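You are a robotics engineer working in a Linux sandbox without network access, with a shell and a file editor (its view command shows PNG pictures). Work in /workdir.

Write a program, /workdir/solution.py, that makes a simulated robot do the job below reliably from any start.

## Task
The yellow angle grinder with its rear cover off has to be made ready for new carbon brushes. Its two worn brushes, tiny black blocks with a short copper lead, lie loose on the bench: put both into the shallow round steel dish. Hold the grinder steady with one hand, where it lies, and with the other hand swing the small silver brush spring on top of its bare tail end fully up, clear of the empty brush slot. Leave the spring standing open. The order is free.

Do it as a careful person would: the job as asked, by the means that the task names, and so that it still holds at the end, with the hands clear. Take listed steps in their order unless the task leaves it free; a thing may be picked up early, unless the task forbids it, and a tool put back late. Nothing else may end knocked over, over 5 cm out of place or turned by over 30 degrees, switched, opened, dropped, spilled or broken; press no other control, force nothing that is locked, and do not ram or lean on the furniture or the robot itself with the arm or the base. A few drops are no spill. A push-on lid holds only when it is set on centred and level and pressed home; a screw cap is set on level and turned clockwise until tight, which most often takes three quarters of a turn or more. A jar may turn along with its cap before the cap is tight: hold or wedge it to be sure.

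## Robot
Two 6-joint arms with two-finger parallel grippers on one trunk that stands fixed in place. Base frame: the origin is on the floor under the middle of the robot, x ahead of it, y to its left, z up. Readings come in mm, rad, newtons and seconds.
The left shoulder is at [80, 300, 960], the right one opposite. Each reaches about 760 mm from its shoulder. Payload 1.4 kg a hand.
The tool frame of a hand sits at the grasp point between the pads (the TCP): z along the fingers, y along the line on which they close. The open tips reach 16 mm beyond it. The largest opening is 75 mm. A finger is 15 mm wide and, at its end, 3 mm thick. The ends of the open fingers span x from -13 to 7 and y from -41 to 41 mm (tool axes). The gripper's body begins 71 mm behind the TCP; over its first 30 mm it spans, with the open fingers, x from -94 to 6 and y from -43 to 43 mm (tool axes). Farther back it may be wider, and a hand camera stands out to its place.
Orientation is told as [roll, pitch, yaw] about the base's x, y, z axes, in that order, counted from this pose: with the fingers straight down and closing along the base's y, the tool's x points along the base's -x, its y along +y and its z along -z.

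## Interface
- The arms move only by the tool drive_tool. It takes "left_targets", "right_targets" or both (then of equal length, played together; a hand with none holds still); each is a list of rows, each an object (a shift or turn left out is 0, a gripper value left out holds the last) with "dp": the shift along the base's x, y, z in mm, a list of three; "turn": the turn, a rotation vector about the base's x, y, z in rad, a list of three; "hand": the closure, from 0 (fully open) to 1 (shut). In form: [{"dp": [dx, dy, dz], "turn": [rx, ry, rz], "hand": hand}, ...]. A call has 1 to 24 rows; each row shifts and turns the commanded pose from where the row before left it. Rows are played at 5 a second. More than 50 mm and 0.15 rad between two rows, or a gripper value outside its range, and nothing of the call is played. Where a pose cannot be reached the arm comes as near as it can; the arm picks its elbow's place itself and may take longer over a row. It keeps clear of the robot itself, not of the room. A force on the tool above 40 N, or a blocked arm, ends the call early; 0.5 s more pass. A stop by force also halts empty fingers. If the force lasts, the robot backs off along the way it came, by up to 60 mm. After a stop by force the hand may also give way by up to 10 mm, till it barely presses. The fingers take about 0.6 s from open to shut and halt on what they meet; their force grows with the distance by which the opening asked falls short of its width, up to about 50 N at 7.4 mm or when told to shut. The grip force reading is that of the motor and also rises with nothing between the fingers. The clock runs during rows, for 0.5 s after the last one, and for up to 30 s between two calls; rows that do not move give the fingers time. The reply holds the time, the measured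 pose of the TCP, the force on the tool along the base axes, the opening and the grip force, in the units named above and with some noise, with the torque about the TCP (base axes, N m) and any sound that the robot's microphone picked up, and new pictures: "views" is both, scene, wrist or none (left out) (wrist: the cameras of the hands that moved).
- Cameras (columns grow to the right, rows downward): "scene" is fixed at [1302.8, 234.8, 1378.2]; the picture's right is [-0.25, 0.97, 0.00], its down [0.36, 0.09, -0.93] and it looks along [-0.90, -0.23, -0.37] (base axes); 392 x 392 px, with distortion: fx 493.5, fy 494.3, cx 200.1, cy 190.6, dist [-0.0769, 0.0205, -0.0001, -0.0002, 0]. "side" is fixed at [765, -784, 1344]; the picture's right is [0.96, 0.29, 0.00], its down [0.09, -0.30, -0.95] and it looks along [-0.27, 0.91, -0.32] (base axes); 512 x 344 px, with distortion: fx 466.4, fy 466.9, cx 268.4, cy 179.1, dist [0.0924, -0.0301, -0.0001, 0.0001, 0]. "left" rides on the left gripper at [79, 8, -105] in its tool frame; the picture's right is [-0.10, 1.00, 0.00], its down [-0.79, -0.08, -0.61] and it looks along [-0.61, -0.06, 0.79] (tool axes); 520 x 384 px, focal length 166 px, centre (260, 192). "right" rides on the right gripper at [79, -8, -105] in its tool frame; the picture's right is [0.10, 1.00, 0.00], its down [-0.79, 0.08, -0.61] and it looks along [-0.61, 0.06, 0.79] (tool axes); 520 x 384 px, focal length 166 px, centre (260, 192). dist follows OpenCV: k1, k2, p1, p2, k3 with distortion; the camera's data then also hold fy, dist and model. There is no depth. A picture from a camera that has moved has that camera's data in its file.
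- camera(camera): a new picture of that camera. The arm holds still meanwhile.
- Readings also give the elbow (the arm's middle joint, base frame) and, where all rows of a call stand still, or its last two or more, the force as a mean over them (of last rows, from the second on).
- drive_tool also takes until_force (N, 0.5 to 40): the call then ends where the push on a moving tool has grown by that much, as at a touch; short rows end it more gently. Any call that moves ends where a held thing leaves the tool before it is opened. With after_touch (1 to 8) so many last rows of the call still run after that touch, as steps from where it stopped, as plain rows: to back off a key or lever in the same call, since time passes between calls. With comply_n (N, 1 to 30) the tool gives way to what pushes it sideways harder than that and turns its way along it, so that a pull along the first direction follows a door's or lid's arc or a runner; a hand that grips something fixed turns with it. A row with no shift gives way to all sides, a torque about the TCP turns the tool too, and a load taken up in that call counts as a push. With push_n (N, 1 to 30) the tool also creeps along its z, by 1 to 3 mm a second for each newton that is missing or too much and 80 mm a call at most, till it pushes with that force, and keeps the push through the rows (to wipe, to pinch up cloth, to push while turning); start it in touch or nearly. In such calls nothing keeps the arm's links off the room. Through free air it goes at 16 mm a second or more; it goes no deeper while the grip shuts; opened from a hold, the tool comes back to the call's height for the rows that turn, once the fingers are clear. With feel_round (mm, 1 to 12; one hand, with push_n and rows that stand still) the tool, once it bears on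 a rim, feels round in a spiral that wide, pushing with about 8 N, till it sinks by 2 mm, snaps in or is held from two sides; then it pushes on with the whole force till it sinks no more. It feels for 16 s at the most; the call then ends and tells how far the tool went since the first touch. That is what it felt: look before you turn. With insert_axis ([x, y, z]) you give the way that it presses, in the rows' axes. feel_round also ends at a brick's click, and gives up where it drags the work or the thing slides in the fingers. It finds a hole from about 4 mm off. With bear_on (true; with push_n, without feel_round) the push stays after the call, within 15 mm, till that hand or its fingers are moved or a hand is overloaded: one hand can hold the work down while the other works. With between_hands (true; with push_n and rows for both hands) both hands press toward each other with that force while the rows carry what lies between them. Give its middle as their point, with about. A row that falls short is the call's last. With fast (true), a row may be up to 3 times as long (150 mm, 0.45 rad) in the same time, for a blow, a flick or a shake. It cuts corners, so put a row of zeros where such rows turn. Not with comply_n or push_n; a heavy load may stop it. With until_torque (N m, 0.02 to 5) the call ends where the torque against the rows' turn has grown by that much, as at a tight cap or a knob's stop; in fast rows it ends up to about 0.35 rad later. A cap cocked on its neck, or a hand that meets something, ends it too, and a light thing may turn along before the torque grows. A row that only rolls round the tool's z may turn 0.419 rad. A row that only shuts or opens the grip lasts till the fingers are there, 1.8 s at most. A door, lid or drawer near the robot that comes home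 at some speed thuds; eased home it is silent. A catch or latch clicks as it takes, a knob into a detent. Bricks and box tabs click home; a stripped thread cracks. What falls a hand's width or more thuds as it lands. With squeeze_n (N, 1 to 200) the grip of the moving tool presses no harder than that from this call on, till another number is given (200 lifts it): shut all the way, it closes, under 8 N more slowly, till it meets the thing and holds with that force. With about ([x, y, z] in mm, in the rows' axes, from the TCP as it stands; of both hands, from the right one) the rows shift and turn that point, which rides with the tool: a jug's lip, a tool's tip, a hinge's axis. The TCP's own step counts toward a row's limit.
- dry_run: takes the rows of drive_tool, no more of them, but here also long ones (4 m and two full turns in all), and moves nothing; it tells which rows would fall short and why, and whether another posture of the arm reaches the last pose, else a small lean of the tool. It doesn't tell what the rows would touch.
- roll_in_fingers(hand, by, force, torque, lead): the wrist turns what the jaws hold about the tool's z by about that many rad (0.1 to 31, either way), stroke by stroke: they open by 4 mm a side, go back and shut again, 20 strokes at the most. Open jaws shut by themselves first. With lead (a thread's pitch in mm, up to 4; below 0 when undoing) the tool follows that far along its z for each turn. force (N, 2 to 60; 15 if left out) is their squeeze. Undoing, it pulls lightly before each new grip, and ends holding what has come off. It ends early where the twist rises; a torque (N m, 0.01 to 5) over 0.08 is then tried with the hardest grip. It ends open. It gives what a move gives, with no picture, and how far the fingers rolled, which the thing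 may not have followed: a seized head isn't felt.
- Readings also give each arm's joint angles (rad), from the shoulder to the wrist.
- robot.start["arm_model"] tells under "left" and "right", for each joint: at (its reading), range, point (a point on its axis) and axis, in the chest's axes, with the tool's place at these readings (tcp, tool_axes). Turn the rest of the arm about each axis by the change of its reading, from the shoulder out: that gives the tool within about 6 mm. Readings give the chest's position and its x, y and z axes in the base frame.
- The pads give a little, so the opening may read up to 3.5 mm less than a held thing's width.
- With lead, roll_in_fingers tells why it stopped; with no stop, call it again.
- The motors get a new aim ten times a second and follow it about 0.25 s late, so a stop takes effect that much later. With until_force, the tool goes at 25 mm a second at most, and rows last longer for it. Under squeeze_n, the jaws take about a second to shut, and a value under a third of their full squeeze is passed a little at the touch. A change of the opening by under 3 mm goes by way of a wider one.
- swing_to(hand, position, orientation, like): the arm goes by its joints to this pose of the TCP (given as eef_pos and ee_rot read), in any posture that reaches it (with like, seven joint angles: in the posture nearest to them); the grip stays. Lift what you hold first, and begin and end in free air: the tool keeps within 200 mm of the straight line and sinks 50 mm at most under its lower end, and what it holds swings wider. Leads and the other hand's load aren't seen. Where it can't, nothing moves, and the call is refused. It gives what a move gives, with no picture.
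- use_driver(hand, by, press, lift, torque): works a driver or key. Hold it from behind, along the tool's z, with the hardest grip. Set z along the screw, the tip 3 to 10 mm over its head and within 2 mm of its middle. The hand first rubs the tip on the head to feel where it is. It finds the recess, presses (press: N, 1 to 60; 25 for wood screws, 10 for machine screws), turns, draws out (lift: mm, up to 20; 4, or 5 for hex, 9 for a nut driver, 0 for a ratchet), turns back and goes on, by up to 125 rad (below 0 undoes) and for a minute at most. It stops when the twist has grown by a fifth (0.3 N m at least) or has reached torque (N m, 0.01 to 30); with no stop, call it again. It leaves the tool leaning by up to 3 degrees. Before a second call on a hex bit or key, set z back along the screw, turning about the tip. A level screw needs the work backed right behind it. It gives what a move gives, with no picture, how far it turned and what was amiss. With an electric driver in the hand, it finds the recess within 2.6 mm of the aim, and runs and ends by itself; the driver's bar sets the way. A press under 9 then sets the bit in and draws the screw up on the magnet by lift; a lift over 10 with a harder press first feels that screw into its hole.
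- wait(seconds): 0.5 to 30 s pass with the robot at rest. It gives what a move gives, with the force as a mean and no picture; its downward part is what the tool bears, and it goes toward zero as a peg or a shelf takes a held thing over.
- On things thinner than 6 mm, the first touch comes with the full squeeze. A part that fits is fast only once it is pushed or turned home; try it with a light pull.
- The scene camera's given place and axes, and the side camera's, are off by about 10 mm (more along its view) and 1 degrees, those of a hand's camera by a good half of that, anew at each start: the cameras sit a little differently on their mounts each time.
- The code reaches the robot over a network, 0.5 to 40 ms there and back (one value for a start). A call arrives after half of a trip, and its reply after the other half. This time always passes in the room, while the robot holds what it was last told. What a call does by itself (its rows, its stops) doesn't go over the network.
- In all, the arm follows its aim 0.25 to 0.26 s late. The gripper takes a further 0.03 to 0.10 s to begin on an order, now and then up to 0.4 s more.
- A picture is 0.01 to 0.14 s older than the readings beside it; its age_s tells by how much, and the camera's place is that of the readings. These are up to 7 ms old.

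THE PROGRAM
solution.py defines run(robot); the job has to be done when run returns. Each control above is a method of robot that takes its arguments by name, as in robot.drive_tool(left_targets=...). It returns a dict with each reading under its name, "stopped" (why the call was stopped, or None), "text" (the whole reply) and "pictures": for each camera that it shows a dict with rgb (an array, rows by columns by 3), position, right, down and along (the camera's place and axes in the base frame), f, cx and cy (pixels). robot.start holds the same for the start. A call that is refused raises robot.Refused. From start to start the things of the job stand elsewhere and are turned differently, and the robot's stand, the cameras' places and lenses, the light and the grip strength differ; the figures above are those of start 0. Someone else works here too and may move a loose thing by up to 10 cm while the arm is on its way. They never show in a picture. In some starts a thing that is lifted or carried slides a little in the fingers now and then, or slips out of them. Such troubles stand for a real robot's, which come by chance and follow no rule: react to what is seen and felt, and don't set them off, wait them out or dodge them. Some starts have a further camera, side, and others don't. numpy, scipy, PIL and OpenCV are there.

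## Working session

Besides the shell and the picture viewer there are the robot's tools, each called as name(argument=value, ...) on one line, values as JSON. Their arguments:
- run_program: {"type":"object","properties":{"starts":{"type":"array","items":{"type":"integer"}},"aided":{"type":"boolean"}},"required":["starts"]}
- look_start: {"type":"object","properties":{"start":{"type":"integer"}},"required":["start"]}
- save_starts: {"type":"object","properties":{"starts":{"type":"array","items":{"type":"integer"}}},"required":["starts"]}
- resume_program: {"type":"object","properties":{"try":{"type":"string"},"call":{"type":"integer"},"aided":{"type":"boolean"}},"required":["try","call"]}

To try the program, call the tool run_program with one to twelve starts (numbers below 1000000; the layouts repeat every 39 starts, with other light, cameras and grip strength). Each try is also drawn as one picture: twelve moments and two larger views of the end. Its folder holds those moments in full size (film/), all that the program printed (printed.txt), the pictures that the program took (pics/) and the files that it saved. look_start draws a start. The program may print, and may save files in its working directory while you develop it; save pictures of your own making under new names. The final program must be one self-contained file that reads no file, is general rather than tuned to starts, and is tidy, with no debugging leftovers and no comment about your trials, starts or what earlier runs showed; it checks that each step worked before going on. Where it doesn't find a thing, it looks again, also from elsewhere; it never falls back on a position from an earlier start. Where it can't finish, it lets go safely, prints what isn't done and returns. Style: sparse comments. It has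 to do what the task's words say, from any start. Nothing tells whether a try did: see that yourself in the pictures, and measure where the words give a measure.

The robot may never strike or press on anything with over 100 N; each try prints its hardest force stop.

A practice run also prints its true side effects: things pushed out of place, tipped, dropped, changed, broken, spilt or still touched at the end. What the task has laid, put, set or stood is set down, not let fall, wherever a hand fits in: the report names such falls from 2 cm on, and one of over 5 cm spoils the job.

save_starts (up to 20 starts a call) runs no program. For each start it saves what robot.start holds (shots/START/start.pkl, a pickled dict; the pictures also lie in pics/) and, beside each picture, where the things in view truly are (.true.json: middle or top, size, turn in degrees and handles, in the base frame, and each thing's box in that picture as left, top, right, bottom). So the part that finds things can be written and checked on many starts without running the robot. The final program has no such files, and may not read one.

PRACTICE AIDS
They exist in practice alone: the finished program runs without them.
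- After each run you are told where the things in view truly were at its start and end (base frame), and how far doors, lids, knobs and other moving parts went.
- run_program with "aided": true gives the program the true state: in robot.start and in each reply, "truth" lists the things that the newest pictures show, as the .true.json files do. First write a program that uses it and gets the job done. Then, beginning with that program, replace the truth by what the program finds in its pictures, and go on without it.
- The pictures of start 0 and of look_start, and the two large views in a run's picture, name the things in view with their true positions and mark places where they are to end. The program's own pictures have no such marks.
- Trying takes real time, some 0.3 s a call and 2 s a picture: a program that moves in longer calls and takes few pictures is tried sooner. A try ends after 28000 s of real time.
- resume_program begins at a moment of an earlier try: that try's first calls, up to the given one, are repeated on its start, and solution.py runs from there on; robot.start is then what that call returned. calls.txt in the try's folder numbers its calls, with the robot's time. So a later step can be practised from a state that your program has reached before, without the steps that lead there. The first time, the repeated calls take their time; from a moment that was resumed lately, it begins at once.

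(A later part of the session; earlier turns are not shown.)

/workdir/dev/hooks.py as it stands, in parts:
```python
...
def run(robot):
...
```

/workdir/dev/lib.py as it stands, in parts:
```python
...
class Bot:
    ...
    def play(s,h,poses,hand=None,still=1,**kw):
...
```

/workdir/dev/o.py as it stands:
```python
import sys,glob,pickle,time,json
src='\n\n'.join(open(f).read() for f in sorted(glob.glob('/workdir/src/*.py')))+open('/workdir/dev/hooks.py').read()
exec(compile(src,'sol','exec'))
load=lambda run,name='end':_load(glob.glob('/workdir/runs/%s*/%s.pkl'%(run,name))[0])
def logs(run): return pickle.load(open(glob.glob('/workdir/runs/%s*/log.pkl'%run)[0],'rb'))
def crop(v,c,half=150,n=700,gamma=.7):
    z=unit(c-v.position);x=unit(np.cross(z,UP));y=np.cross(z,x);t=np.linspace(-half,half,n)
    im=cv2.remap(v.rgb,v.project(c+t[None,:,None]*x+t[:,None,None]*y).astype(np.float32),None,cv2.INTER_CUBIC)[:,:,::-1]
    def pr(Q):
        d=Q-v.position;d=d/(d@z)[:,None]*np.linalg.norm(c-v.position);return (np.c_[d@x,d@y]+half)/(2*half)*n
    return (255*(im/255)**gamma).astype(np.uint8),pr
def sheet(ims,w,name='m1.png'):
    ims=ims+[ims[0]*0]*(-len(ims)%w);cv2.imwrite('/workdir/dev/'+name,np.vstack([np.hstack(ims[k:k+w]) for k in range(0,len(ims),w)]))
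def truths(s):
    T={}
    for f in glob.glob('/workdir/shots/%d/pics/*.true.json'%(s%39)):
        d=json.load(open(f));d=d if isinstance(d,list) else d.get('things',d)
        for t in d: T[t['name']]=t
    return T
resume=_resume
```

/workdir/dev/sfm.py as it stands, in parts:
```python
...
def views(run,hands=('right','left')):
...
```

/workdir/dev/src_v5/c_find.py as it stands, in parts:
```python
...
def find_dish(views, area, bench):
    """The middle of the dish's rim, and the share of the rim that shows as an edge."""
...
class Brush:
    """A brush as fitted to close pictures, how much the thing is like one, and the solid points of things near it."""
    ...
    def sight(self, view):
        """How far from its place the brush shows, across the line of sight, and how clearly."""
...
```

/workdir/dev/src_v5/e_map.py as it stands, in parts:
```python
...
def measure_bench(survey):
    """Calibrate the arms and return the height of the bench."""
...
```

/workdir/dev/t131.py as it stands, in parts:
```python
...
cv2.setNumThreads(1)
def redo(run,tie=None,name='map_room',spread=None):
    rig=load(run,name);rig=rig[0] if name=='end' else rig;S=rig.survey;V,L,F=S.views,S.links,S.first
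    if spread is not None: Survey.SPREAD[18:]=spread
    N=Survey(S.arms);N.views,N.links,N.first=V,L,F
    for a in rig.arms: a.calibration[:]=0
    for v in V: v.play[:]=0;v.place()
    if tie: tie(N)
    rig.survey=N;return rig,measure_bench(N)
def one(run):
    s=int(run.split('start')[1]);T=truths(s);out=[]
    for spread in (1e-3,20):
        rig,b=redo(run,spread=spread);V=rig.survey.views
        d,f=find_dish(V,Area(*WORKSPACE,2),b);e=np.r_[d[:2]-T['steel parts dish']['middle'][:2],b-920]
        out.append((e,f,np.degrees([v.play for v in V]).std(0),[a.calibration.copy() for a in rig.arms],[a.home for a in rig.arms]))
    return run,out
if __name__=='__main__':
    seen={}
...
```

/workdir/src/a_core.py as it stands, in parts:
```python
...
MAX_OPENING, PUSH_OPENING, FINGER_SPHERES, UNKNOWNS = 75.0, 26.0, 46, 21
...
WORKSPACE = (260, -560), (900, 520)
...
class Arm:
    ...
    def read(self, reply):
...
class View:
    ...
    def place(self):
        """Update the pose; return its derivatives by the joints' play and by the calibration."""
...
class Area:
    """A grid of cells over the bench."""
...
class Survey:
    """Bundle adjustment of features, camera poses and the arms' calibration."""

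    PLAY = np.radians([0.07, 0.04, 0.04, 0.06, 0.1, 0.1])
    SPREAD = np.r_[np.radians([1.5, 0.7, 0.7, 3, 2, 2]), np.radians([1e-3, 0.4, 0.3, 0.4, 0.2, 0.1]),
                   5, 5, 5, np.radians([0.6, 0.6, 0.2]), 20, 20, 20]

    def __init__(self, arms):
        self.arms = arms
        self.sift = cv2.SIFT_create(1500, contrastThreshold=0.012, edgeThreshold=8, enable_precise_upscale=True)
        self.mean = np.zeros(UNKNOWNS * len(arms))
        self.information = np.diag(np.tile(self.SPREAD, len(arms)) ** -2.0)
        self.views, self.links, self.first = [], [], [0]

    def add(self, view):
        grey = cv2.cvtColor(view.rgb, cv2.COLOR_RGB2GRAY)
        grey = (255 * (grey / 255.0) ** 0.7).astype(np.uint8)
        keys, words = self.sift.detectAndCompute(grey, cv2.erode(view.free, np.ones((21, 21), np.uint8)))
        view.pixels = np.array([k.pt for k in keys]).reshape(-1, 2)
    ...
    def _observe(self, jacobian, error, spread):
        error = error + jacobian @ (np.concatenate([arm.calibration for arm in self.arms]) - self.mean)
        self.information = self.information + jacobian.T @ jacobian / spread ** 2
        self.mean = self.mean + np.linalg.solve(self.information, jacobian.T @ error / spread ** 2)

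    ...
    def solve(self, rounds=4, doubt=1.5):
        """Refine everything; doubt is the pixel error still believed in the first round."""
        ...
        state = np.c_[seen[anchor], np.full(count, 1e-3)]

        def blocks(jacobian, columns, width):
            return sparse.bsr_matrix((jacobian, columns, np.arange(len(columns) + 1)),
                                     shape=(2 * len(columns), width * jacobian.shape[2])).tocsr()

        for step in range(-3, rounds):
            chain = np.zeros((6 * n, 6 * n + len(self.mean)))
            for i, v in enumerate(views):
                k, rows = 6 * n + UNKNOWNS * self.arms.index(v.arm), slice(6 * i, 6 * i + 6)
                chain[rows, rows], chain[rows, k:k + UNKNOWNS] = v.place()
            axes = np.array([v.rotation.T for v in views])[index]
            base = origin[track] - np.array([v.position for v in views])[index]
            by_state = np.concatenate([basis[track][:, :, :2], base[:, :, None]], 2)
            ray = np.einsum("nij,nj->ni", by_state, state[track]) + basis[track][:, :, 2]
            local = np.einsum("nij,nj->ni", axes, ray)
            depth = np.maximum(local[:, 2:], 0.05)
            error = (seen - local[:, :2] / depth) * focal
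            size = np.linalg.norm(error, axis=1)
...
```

```bash
cd /workdir/dev; sed -i "s/\['middle'\]/['centre']/" t131.py; OMP_NUM_THREADS=1 OPENBLAS_NUM_THREADS=1 timeout 570 python t131.py | sed 's/array//g'
```

```text
 0 (([ -1., -27.,  -1.]), ([ 7.,  2.,  2.,  6., 10., 11.])) (([-1., -1., -3.]), ([ 7.,  2.,  2.,  4.,  9., 10.])) [-1.   3.5 -2.9 14.7 -0.5 -5.3] [ -0.1  -3.8   0.1 -15.6   0.8   4. ]
 1 (([ 3.,  6., -0.]), ([ 6.,  1.,  2.,  4.,  6., 10.])) (([ 3., -4., -2.]), ([5., 1., 1., 3., 6., 9.])) [ 0.3 -1.8  1.9 -6.2 -1.   0.4] [-0.   0.5 -1.1  5.6  1.4 -1.5]
 2 (([ 1., -5., -5.]), ([5., 3., 1., 3., 8., 8.])) (([ 1., -5., -4.]), ([6., 2., 1., 3., 7., 9.])) [ 0.2 -0.4  1.9 -1.5  1.9 -0.3] [ 0.1  0.  -0.7  0.3 -1.3 -1.2]
 3 (([ 9.,  9., -6.]), ([ 4.,  3.,  1.,  3., 10.,  7.])) (([ 7.,  1., -4.]), ([5., 1., 1., 3., 7., 8.])) [ 0.7 -4.   1.7 -5.8  2.9  1. ] [ 0.4 -0.9  2.1  4.9 -3.3 -1.9]
 4 (([ 3., -2., -3.]), ([7., 1., 2., 4., 5., 8.])) (([ 5.,  2., -9.]), ([6., 1., 1., 4., 5., 7.])) [ 0.2 -1.3  0.7  2.5  2.9 -5.6] [-0.2 -1.4 -0.7  1.6  5.5 -3.4]
 5 (([ 0.,  7., -1.]), ([ 6.,  2.,  2.,  4.,  6., 11.])) (([ 0., -5., -3.]), ([ 6.,  2.,  2.,  4.,  5., 10.])) [ 0.3 -1.6  1.5 -6.  -1.2 -1.3] [-0.   0.4 -1.2  5.   1.3  0.1]
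 6 (([-8., -8., -2.]), ([ 7.,  3.,  2.,  5.,  8., 10.])) (([-2.,  4., -8.]), ([ 7.,  3.,  2.,  4.,  8., 10.])) [ 0.2  2.9  0.1  9.4  4.1 -7.4] [ 0.1  0.  -0.1 -1.6  5.3 -4.1]
 7 (([-4., -7., -5.]), ([5., 3., 1., 4., 9., 8.])) (([-4., -1., -7.]), ([ 7.,  2.,  2.,  4.,  7., 10.])) [-0.2  1.2 -0.8  5.3 -1.  -4.3] [ 0.4 -0.1  1.8 -2.6 -6.  -3.8]
 8 (([-5., 17., -2.]), ([5., 2., 2., 3., 5., 8.])) (([-3.,  3., -4.]), ([5., 2., 1., 3., 6., 8.])) [ 0.4 -1.8 -0.3 -6.4 -2.   0.3] [ 0.2  2.6  1.2  6.7 -0.5 -1.3]
 9 (([-3., 10., -3.]), ([5., 2., 1., 4., 7., 6.])) (([ 7., -6., -9.]), ([5., 2., 2., 4., 7., 7.])) [ 0.2  0.1  1.2  6.2 -1.4 -6.7] [ 0.1  1.6 -0.5 18.8 -3.8 -6.8]
10 (([-12.,  11.,  -1.]), ([ 8.,  3.,  3.,  5.,  8., 14.])) (([ -6., -11., -13.]), ([ 7.,  3.,  3.,  5.,  8., 13.])) [ -0.4  -0.1  -1.9  -5.1 -12.1  -9.7] [  0.2   4.3  -0.2  13.2 -10.2 -14. ]
11 (([ 1.,  6., -4.]), ([5., 2., 1., 3., 5., 9.])) (([ 1.,  2., -4.]), ([5., 2., 1., 3., 5., 9.])) [ 0.5 -1.2  0.9 -1.5  0.4 -1.5] [ 0.5 -0.2  2.3  0.6 -1.2  0.3]
12 (([-21.,  22.,   6.]), ([10.,  3.,  3.,  6.,  9., 13.])) (([-15.,   2.,   3.]), ([ 5.,  2.,  2.,  4.,  7., 10.])) [  0.2  -0.8  -0.6 -17.4  -4.6   6.4] [-0.7  9.  -1.  16.9  2.8 -7.5]
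13 (([1., 2., 0.]), ([ 9.,  2.,  3.,  5.,  6., 12.])) (([ 9.,  8., -5.]), ([7., 2., 1., 3., 6., 8.])) [ 0.5 -0.7  0.1  7.5 -0.6 -0.3] [ 0.  -0.1  0.9  7.9  7.4 -3.4]
14 (([-2., -8., -3.]), ([ 6.,  2.,  2.,  3.,  6., 11.])) (([-2.,  0., -3.]), ([ 6.,  2.,  2.,  3.,  6., 11.])) [-0.2  1.7 -0.8  4.1 -0.1 -1.9] [ 0.1 -0.9  0.2 -5.2  0.2  0.8]
15 (([-1., 13., -3.]), ([ 8.,  2.,  2.,  5.,  7., 12.])) (([-1., -5., -4.]), ([ 8.,  2.,  2.,  5.,  7., 13.])) [ 0.5 -1.8  1.5 -9.9  0.6  0. ] [-0.   2.  -1.6  8.  -0.3 -1.9]
16 (([ 0.,  4., -3.]), ([5., 3., 1., 4., 7., 9.])) (([10., 10., -7.]), ([5., 2., 2., 4., 7., 9.])) [ 1.1 -0.6  2.1 12.   5.2 -4.3] [ 0.5  0.2  2.3 11.3  3.9 -4.2]
17 (([ -5., -12.,  -3.]), ([4., 2., 1., 3., 8., 7.])) (([-7., -2., -3.]), ([4., 2., 1., 3., 7., 8.])) [ 0.4  2.3  1.8  5.2  1.  -2.3] [ 0.7 -0.8  1.3 -6.1 -0.8  1.5]
18 (([-4., -1., -4.]), ([ 5.,  3.,  1.,  3.,  8., 11.])) (([-4.,  1., -3.]), ([ 6.,  2.,  2.,  3.,  7., 12.])) [ 0.5  0.9  1.1  1.   1.1 -1.3] [ 0.6  0.6  2.3 -1.4 -2.2 -0.3]
19 (([-6., -4., -0.]), ([5., 1., 1., 2., 7., 7.])) (([-6., -6., -1.]), ([5., 1., 1., 2., 7., 7.])) [-0.2  1.7  0.2 -0.2 -0.1 -0.8] [-0.2  1.4 -1.6  0.2  0.1  0.5]
20 (([-10.,  -1.,  -3.]), ([ 6.,  3.,  1.,  4.,  8., 11.])) (([-10.,  -3.,  -2.]), ([ 7.,  2.,  2.,  4.,  7., 12.])) [ 0.3  2.1  1.4 -2.2  1.5 -0.8] [ 0.2  2.7 -0.3  1.  -1.2 -0.8]
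21 (([ -1., -28.,   0.]), ([10.,  3.,  4.,  7.,  8., 19.])) (([-1., -4., -4.]), ([ 8.,  3.,  2.,  5.,  7., 14.])) [-0.5  3.7 -1.1 12.5 -3.1 -4.4] [  0.2  -3.9  -1.1 -14.6   4.2   2.7]
22 (([-7., -4., -2.]), ([5., 3., 1., 3., 9., 8.])) (([-9.,  2., -2.]), ([5., 2., 2., 4., 8., 9.])) [ 0.2  2.9  0.7  3.3  1.1 -1.6] [ 0.4  1.1  1.3 -4.1 -1.4  0.7]
23 (([-2., -6., -4.]), ([2., 2., 1., 3., 6., 6.])) (([-4., -2., -2.]), ([3., 2., 1., 2., 5., 6.])) [ 0.8  1.4  2.4  3.6  1.8 -2.3] [ 1.1 -0.7  3.3 -3.7 -2.2  2. ]
24 (([-12., -11.,   3.]), ([ 9.,  3.,  4.,  7.,  7., 15.])) (([-12., -11.,  -1.]), ([6., 3., 2., 4., 6., 9.])) [-0.1  4.2  1.4  0.2 -3.7 -2.2] [-0.1  0.7 -4.2 -1.1  4.5  1.4]
25 (([ 0., 13., -2.]), ([ 6.,  2.,  2.,  4.,  6., 10.])) (([ 2., -1., -3.]), ([6., 2., 2., 4., 6., 9.])) [-0.1 -2.5 -1.  -6.8 -1.   0.2] [-0.4  0.6 -1.5  6.   0.3 -1.3]
27 (([-5., 10.,  0.]), ([6., 2., 1., 3., 5., 8.])) (([-5.,  0., -1.]), ([5., 2., 1., 3., 5., 7.])) [ 0.5 -0.4  1.  -4.7 -1.4  0.3] [ 0.3  2.7  1.4  4.4  0.5 -0.7]
28 (([ 1., -8., -1.]), ([5., 1., 2., 4., 6., 7.])) (([ 1., -2., -2.]), ([5., 2., 2., 4., 7., 7.])) [-0.1  1.1  0.7  3.3 -0.8 -1.4] [ 0.1 -1.3 -0.4 -3.8  1.1  0.6]
30 (([11., 10., -3.]), ([5., 1., 1., 3., 7., 7.])) (([ 9.,  0., -3.]), ([4., 1., 1., 3., 6., 7.])) [ 0.  -3.8  0.7 -7.   0.3  1.6] [-0.4 -0.9 -1.4  6.   0.3 -2.4]
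31 (([-5., 14., -2.]), ([ 8.,  2.,  2.,  4.,  7., 11.])) (([-5.,  2., -3.]), ([ 7.,  2.,  2.,  3.,  6., 10.])) [ 0.2 -1.1 -0.3 -7.  -1.7 -0.4] [-0.1  2.6 -0.3  6.   1.  -1. ]
32 (([ -5., -16.,  -0.]), ([5., 3., 2., 6., 7., 9.])) (([-5., -6., -1.]), ([5., 3., 2., 5., 6., 9.])) [-0.4  3.5  0.7  6.  -0.6 -3.1] [-0.  -1.4 -2.1 -6.9  1.3  2. ]
33 (([ -1., -10.,  -1.]), ([ 7.,  3.,  4.,  6.,  7., 13.])) (([-1., -4., -5.]), ([5., 3., 3., 5., 7., 9.])) [-0.1  0.5 -0.   3.5 -2.4 -2.6] [-0.  -1.2 -1.8 -3.4  4.4  0.1]
35 (([-10.,  -2.,   1.]), ([ 9.,  2.,  3.,  6.,  8., 15.])) (([-10.,   0.,  -2.]), ([ 7.,  2.,  2.,  4.,  8., 12.])) [-0.2  2.8 -1.7  0.6 -2.3 -1.8] [-0.1  1.8 -0.5 -1.8  2.4 -0.3]
36 (([  5., -29.,  -7.]), ([ 6.,  4.,  2.,  6.,  8., 13.])) (([ 5., -3., -6.]), ([ 8.,  3.,  3.,  6.,  7., 15.])) [-0.3  1.7  0.1 12.4  2.7 -2.7] [  0.5  -5.3   1.2 -14.7  -3.3   0.6]
37 (([ 4., -1., -5.]), ([ 4.,  3.,  1.,  3.,  8., 10.])) (([ 28.,  17., -11.]), ([ 5.,  2.,  2.,  4.,  7., 11.])) [ 0.9 -0.9  1.2 28.2 13.  -9.3] [-0.2 -2.   0.3 20.2  9.3 -5.7]
38 (([  5., -15.,  -7.]), ([ 5.,  5.,  3.,  5., 14., 10.])) (([ 1., -5., -4.]), ([ 7.,  3.,  2.,  4.,  9., 13.])) [ 0.2  1.4  2.   5.9  5.6 -4. ] [ 0.6 -2.9  2.  -7.8 -4.9  2.4]
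```

```bash
cd /workdir; python - <<'E'
p='src/a_core.py';s=open(p).read()
def rep(a,b,n=1):
    global s
    assert s.count(a)>=1,a
    s=s.replace(a,b)
rep('''        self.views, self.links, self.first = [], [], [0]

''','''        self.views, self.links, self.first = [], [], [0]
        # The room's frame is the one in which the two arms' turns and shifts at the base cancel out.
        base = np.eye(UNKNOWNS)[[0, 18, 19, 20]]
        self._observe(np.hstack([base * np.c_[[1000 * arm.axes[0, 2], 1, 1, 1]] for arm in arms]), np.zeros(4), 0.1)

''')
rep("np.radians([1.5, 0.7, 0.7, 3, 2, 2])","np.radians([0.8, 0.7, 0.7, 3.5, 2, 2.5])")
rep('''        for i, v in enumerate(views):
            v.place()
            v.support = int(((index == i) & (size < 1)).sum())''','''        for v in views:
            v.place()
            v.support = int(((index == views.index(v)) & (size < 1)).sum())  #dbg''')
open(p,'w').write(s)
E
cd dev; cat > t132.py <<'E'
from o import *
import multiprocessing as mp,io,contextlib
cv2.setNumThreads(1)
def replay(run,limit=4):
    rig,keep,_=load(run);V=rig.survey.views;n0=len(load(run,'map_room').survey.views)
    for a in rig.arms: a.calibration[:]=0
    S=rig.survey=Survey(rig.arms)
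    for v in V: v.play[:]=0;v.place()
    for v in V[:n0]: S.add(v)
    b=measure_bench(S);d=find_dish(S.views,Area(*WORKSPACE,2),b)[0]
    T=truths(int(run.split('start')[1]));print(run,'dish err',d-T['steel parts dish']['centre']-[0,0,20],*[np.r_[np.degrees(a.calibration[:6]),a.calibration[18:]] for a in rig.arms])
    shift=d-load(run,'map_room').room.dish
    out=[]
    for k in [k for k in keep if len(k)==4][:limit]:
        for v in V[len(S.views):V.index(k[0][-1])+1]:
            v.place();S.add(v)
            if len(k[0])>2 and v is k[0][2] or v is k[0][-1]: S.solve()
        B=Brush(k[0][:3],k[3]+shift,b);print('old %.2f new %.2f'%(k[2],B.likeness),B.terminal,[np.linalg.norm(B.sight(v)[0]).round(1).item() for v in k[0]])
    print('   drift',find_dish(S.views[:n0],Area(d-100,d+100,1),b)[0]-d,(100*np.degrees([v.play for v in S.views[n0:]]).std(0)).round())
def one(run):
    o=io.StringIO()
    with contextlib.redirect_stdout(o): replay(run)
    return o.getvalue()
if __name__=='__main__':
    for t in mp.Pool(2).imap(one,sys.argv[1:]): print(t,end='')
E
OMP_NUM_THREADS=1 OPENBLAS_NUM_THREADS=1 timeout 570 python t132.py 067_start363 067_start402 067_start441 066_start324 065_start312 067_start327
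```

```text
067_start363 dish err [-13.    0.    4.1] [ -0.3   0.1  -0.   -0.9  -0.7   2.5 -19.7  -3.3   7.4] [-0.3  0.3 -1.5  9.  -1.1  0.7 19.7  3.3 -7.4]
[0.30 bulk 0.01 copper 0.19 block 0.64] old 0.03 new 0.26 [487.1 -84.8 934.6] [0.0, 7.5, 1.8, 8.5, 4.0]
[0.51 bulk 0.47 copper 0.06 block 1.00] old 0.00 new 0.00 [539.5 369.5 928.3] [0.5, 2.5, 1.2]
[0.40 bulk 0.27 copper 0.34 block 0.99] old 0.05 new 0.06 [ 513.6 -137.6  936.6] [0.1, 0.3, 0.9]
[0.47 bulk 0.48 copper 0.06 block 1.00] old 0.00 new 0.00 [539.4 369.  928.1] [1.4, 0.0, 0.8, 1.4, 0.9]
   drift [-1. -1. -2.] [13.  3.  3.  4.  9.  7.]
067_start402 dish err [-15.   -2.    6.6] [ -0.3  -0.3   0.1  -0.6  -0.6   2.4 -19.   -2.9   6.7] [-0.3  0.4 -1.6  9.1 -1.1  0.8 19.   2.9 -6.7]
[0.27 bulk 0.02 copper 0.17 block 0.27] old 0.05 new 0.04 [486.4 -85.2 935.2] [0.4, 9.4, 0.6, 0.7, 0.7]
[0.43 bulk 0.26 copper 0.18 block 0.98] old 0.14 new 0.12 [ 513.  -138.7  935.7] [0.1, 0.6, 0.2, 0.3, 0.5]
[0.65 bulk 0.92 copper 0.06 block 1.00] old 0.00 new 0.00 [539.5 369.6 929.3] [0.7, 1.9, 0.9]
[0.27 bulk 0.01 copper 0.02 block 0.77] old 0.00 new 0.02 [652.3 -25.4 925.9] [0.7, 4.1]
   drift [ 0. -1. -4.] [12.  3.  3.  4.  9. 10.]
067_start441 dish err [-15.   -2.    5.4] [ -0.3   0.    0.   -0.8  -0.6   2.3 -19.6  -3.5   7. ] [-0.3  0.3 -1.5  9.  -1.   0.6 19.6  3.5 -7. ]
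[0.33 bulk 0.01 copper 0.05 block 0.58] old 0.01 new 0.11 [492.8 -75.9 936. ] [0.6, 9.3, 6.0, 10.1]
[0.34 bulk 0.29 copper 0.39 block 0.98] old 0.01 new 0.02 [ 512.8 -140.3  936.3] [0.4, 0.6, 0.2]
[0.62 bulk 0.61 copper 0.05 block 1.00] old 0.00 new 0.00 [538.3 369.8 929.5] [0.1, 1.8, 2.6]
[0.23 bulk 0.25 copper 0.02 block 0.75] old 0.00 new 0.00 [688.1 -25.1 925. ] [6.5, 0.1, 0.1]
   drift [ 5.  1. -6.] [ 6. 31. 26. 38. 17.  9.]
066_start324 dish err [-15.    0.    6.1] [ -0.3  -0.2  -0.   -0.7  -0.7   2.2 -19.1  -3.9   6.8] [-0.3  0.8 -1.8  9.1 -1.   0.7 19.1  3.9 -6.8]
[0.47 bulk 0.00 copper 0.13 block 1.00] old 0.51 new 0.47 [486.5 -84.6 936.3] [1.0, 2.6, 1.8]
[0.33 bulk 0.21 copper 0.30 block 0.95] old 0.32 new 0.30 [ 511.5 -136.7  939. ] [0.0, 0.2, 0.1, 0.2, 0.6]
   drift [ 3.  0. -6.] [6. 3. 2. 2. 7. 6.]
065_start312 dish err [-1.   5.  -0.3] [-0.5 -0.4 -0.1  3.5 -2.9 -1.2 17.4 -0.5 -4.7] [ -0.5  -0.    0.1  -3.8   0.1  -0.9 -17.4   0.5   4.7]
[0.58 bulk 0.03 copper 0.12 block 0.98] old 0.58 new 0.58 [ 652.8 -126.2  928. ] [0.5, 0.2, 0.0]
[0.45 bulk 0.06 copper 0.25 block 1.00] old 0.44 new 0.45 [ 615.8 -162.8  928.4] [0.7, 0.2, 0.4]
   drift [ 2.  1. -2.] [ 3.  2.  2.  3. 10.  7.]
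067_start327 dish err [-1.  -7.  -2.8] [  0.2  -0.2  -0.2  -1.8   1.5  -4.8 -10.4   0.5   1. ] [ 0.2  0.  -0.3  2.  -1.6 -2.  10.4 -0.5 -1. ]
[0.68 bulk 0.01 copper 0.22 block 0.98] old 0.68 new 0.68 [ 649.5 -139.1  928.5] [0.4, 0.3, 0.1]
[0.52 bulk 0.01 copper 0.21 block 1.00] old 0.49 new 0.52 [ 707.4 -109.4  927.6] [0.1, 0.0, 0.4]
   drift [ 1.  0. -2.] [ 6.  3.  2.  3.  7. 11.]
```

```bash
cd /workdir; sed -n 40,60p runs/067_start402/calls.txt | tr '\n' ';'; cat > solution.py <<'E'
import numpy as np, time
def run(robot):
    s=robot.start
    print(s['left_eef_pos'],np.degrees(s['left_joint angles']).round(1),s['left_force'])
    for k in range(12):
        r=robot.camera(camera='left');p=r['pictures']['left']
        print(np.round(p['position'],1),np.round(p['along'],3),[k for k in p] if k==0 else '')
        time.sleep(0.07)
    for k in range(4):
        r=robot.wait(seconds=0.5);print(r['left_eef_pos'],np.degrees(r['left_joint angles']).round(1),r['left_force'])
E
cd dev; python - <<'E'
from o import *
log,calls=logs('067_start402')
for k in range(40,58):
    if calls[k][0]!='camera': print(k,len(calls[k][1].get('left_targets',[])),np.degrees(log[k]['left_joint angles']).round(),log[k]['left_force'])
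E
```

```text
40 83.0 s drive_tool;41 88.3 s drive_tool;42 89.8 s drive_tool;43 89.8 s camera;44 91.9 s drive_tool;45 95.5 s drive_tool;46 97.6 s drive_tool;47 97.6 s camera;48 98.8 s drive_tool;49 101.2 s drive_tool;50 102.9 s drive_tool;51 102.9 s camera;52 104.4 s drive_tool;53 108.1 s drive_tool;54 108.1 s camera;55 109.8 s drive_tool;56 113.7 s drive_tool;57 115.4 s drive_tool;58 115.4 s camera;59 117.4 s drive_tool;60 120.7 s drive_tool;40 1 [-16.   7.   0.  76.  68.  60.  43.] [-3.1, -1.0, -3.8]
41 24 [ 42.  29.   0.  78.   6.  52. -66.] [-2.4, 1.5, 3.1]
42 5 [ 43.  32.   0.  78.   6.  52. -66.] [-2.0, 2.1, -0.2]
44 6 [ 43.  25.   0.  78.   6.  52. -66.] [5.4, -5.8, 1.9]
45 15 [30. 52.  0. 37. 20. 38. 36.] [-11.7, 7.4, -4.2]
46 8 [30. 58.  0. 35. 21. 37. 37.] [-13.5, 7.2, -2.9]
48 2 [30. 58.  0. 35. 22. 37. 37.] [0.1, 0.1, -0.4]
49 9 [ 39.  40.   0.  54.  31. 103.  61.] [2.8, -1.1, 1.4]
50 6 [ 39.  42.   0.  55.  30. 103.  62.] [0.9, -0.7, 2.4]
52 1 [ 39.  42.   0.  54.  30. 103.  62.] [6.0, -4.0, 2.6]
53 16 [ 54.  55.   0.  35.  25. 127. -30.] [-5.3, 7.0, -1.9]
55 4 [ 54.  52.   0.  35.  25. 127. -30.] [8.5, -11.8, 3.2]
56 17 [ 50.  23.   0. 100. -31. 143.  74.] [3.9, -5.9, 0.5]
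57 6 [ 50.  26.   0. 101. -32. 143.  75.] [-0.6, 0.3, 1.5]
```

resume_program(try="067_start402", call=46)

```text
start 402: the program ran to its end; ended at 103 s after 16 calls; force stops 0; side effects: none; picture: runs/068_start402/film.png
truly, at the start (base frame, mm): worn carbon brush middle [530.0, -139.0, 929.0], turned 105.0 degrees; steel parts dish middle [541.0, 90.0, 941.0], turned 97.0 degrees; used carbon brush middle [500.0, -76.0, 927.0], turned -90.0 degrees; angle grinder middle [381.0, 182.0, 959.0], turned 0.0 degrees; spindle lock button middle [370.0, 257.0, 1002.0], slid to -0.0 (shut 0.0, open 4.0); guard clamp lever middle [359.0, 321.0, 955.0], turned to -0.0 degrees (shut 0.0, open 70.0); worn grinding disc middle [380.0, 298.0, 938.0], turned -90.0 degrees; disc guard middle [390.0, 269.0, 940.0], turned to -0.0 degrees (shut -40.0, open 40.0); grinder switch middle [415.0, 171.0, 963.0], slid to -0.0 (shut 0.0, open 12.0); solder spool middle [359.0, 442.0, 938.0], turned -90.0 degrees; tape hook middle [453.0, 448.0, 937.0], slid to -0.0 (shut 0.0, open 48.0); tape measure middle [485.0, 431.0, 937.0], turned -87.0 degrees; blue lead middle [540.0, 316.0, 921.0], turned -76.0 degrees; spare switch middle [545.0, 390.0, 927.0], turned -80.0 degrees; rear cover middle [380.0, -241.0, 950.0], turned 1.0 degrees; steel rod middle [503.0, -457.0, 923.0], turned -96.0 degrees
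truly, at the end (base frame, mm): worn carbon brush middle [530.0, -139.0, 929.0], turned 105.0 degrees; steel parts dish middle [541.0, 90.0, 941.0], turned 97.0 degrees; used carbon brush middle [500.0, -76.0, 927.0], turned -90.0 degrees; angle grinder middle [381.0, 182.0, 959.0], turned 0.0 degrees; grinder plug middle [590.0, -109.0, 933.0], turned -70.0 degrees; combination pliers handle middle [603.0, -216.0, 929.0], turned to 0.0 degrees (shut 0.0, open 32.0); cross-head screwdriver middle [369.0, -63.0, 928.0], turned -66.0 degrees; combination pliers middle [618.0, -243.0, 929.0], turned 178.0 degrees; rear cover middle [380.0, -241.0, 950.0], turned 1.0 degrees; grinder cord middle [479.0, -331.0, 929.0]; cover screw middle [369.0, -408.0, 923.0], turned -140.0 degrees; insulating tape middle [600.0, -320.0, 929.0], turned -90.0 degrees; pin spanner middle [669.0, 57.0, 924.0], turned -84.0 degrees; steel rod middle [503.0, -457.0, 923.0], turned -96.0 degrees; new grinding disc middle [775.0, 10.0, 921.0], turned -50.0 degrees; grinder switch middle [415.0, 171.0, 963.0], slid to -0.0 (shut 0.0, open 12.0)
truly, parts that move: spindle lock button slides from 0 (shut) to 4 (open) mm: -0 at the start, -0 to -0 on the way, -0 at the end; guard clamp lever turns from 0 (shut) to 70 (open) degrees: -0 at the start, -0 to -0 on the way, -0 at the end; disc guard turns from -40 (shut) to 40 (open) degrees: -0 at the start, -0 to -0 on the way, -0 at the end; grinder switch slides from 0 (shut) to 12 (open) mm: -0 at the start, -0 to -0 on the way, -0 at the end; tape hook slides from 0 (shut) to 48 (open) mm: -0 at the start, -0 to -0 on the way, -0 at the end; brush box flap turns from 0 (shut) to 130 (open) degrees: -0 at the start, -0 to -0 on the way, -0 at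 the end; combination pliers handle turns from 0 (shut) to 32 (open) degrees: 0 at the start, 0 to 0 on the way, 0 at the end
[519.3, -138.3, 1051.0] [30.2 57.9  0.  35.3 21.2 37.4 37. ] [-13.3, 6.4, -2.6]
[ 448.6  -29.4 1029.7] [ 0.545 -0.82   0.174] ['position', 'right', 'down', 'along', 'f', 'cx', 'cy', 'age_s', 'rgb']
[ 448.6  -29.4 1029.7] [ 0.545 -0.82   0.174] 
[ 448.6  -29.4 1029.7] [ 0.545 -0.82   0.174] 
[ 448.6  -29.4 1029.7] [ 0.545 -0.82   0.174] 
[ 448.6  -29.4 1029.7] [ 0.545 -0.82   0.174] 
[ 448.6  -29.4 1029.7] [ 0.545 -0.82   0.174] 
[ 448.6  -29.4 1029.7] [ 0.545 -0.82   0.174] 
[ 448.6  -29.4 1029.7] [ 0.545 -0.82   0.174] 
[ 448.6  -29.4 1029.7] [ 0.545 -0.82   0.174] 
[ 448.6  -29.4 1029.7] [ 0.545 -0.82   0.174] 
[ 448.6  -29.4 1029.7] [ 0.545 -0.82   0.174] 
[ 448.6  -29.4 1029.7] [ 0.545 -0.82   0.174] 
[519.4, -138.3, 1051.0] [30.1 57.9  0.  35.2 21.2 37.4 37. ] [-13.5, 6.8, -3.0]
[519.4, -138.3, 1051.0] [30.1 57.9  0.  35.2 21.2 37.4 37. ] [-13.7, 6.9, -3.4]
[519.5, -138.3, 1051.0] [30.1 57.9  0.  35.2 21.2 37.4 37. ] [-13.2, 6.7, -2.9]
[519.5, -138.3, 1051.0] [30.1 57.9  0.  35.2 21.2 37.4 37. ] [-12.0, 6.3, -2.1]
```

```bash
cd /workdir; ls; wc -l src/*.py; ls runs | tail -5
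```

```text
dev
pics
runs
shots
solution.py
src
start0
  501 src/a_core.py
  100 src/b_room.py
  248 src/c_find.py
  195 src/d_rig.py
   51 src/e_map.py
  332 src/f_brush.py
  179 src/g_spring.py
   21 src/h_run.py
 1627 total
067_start330
067_start363
067_start402
067_start441
068_start402
```

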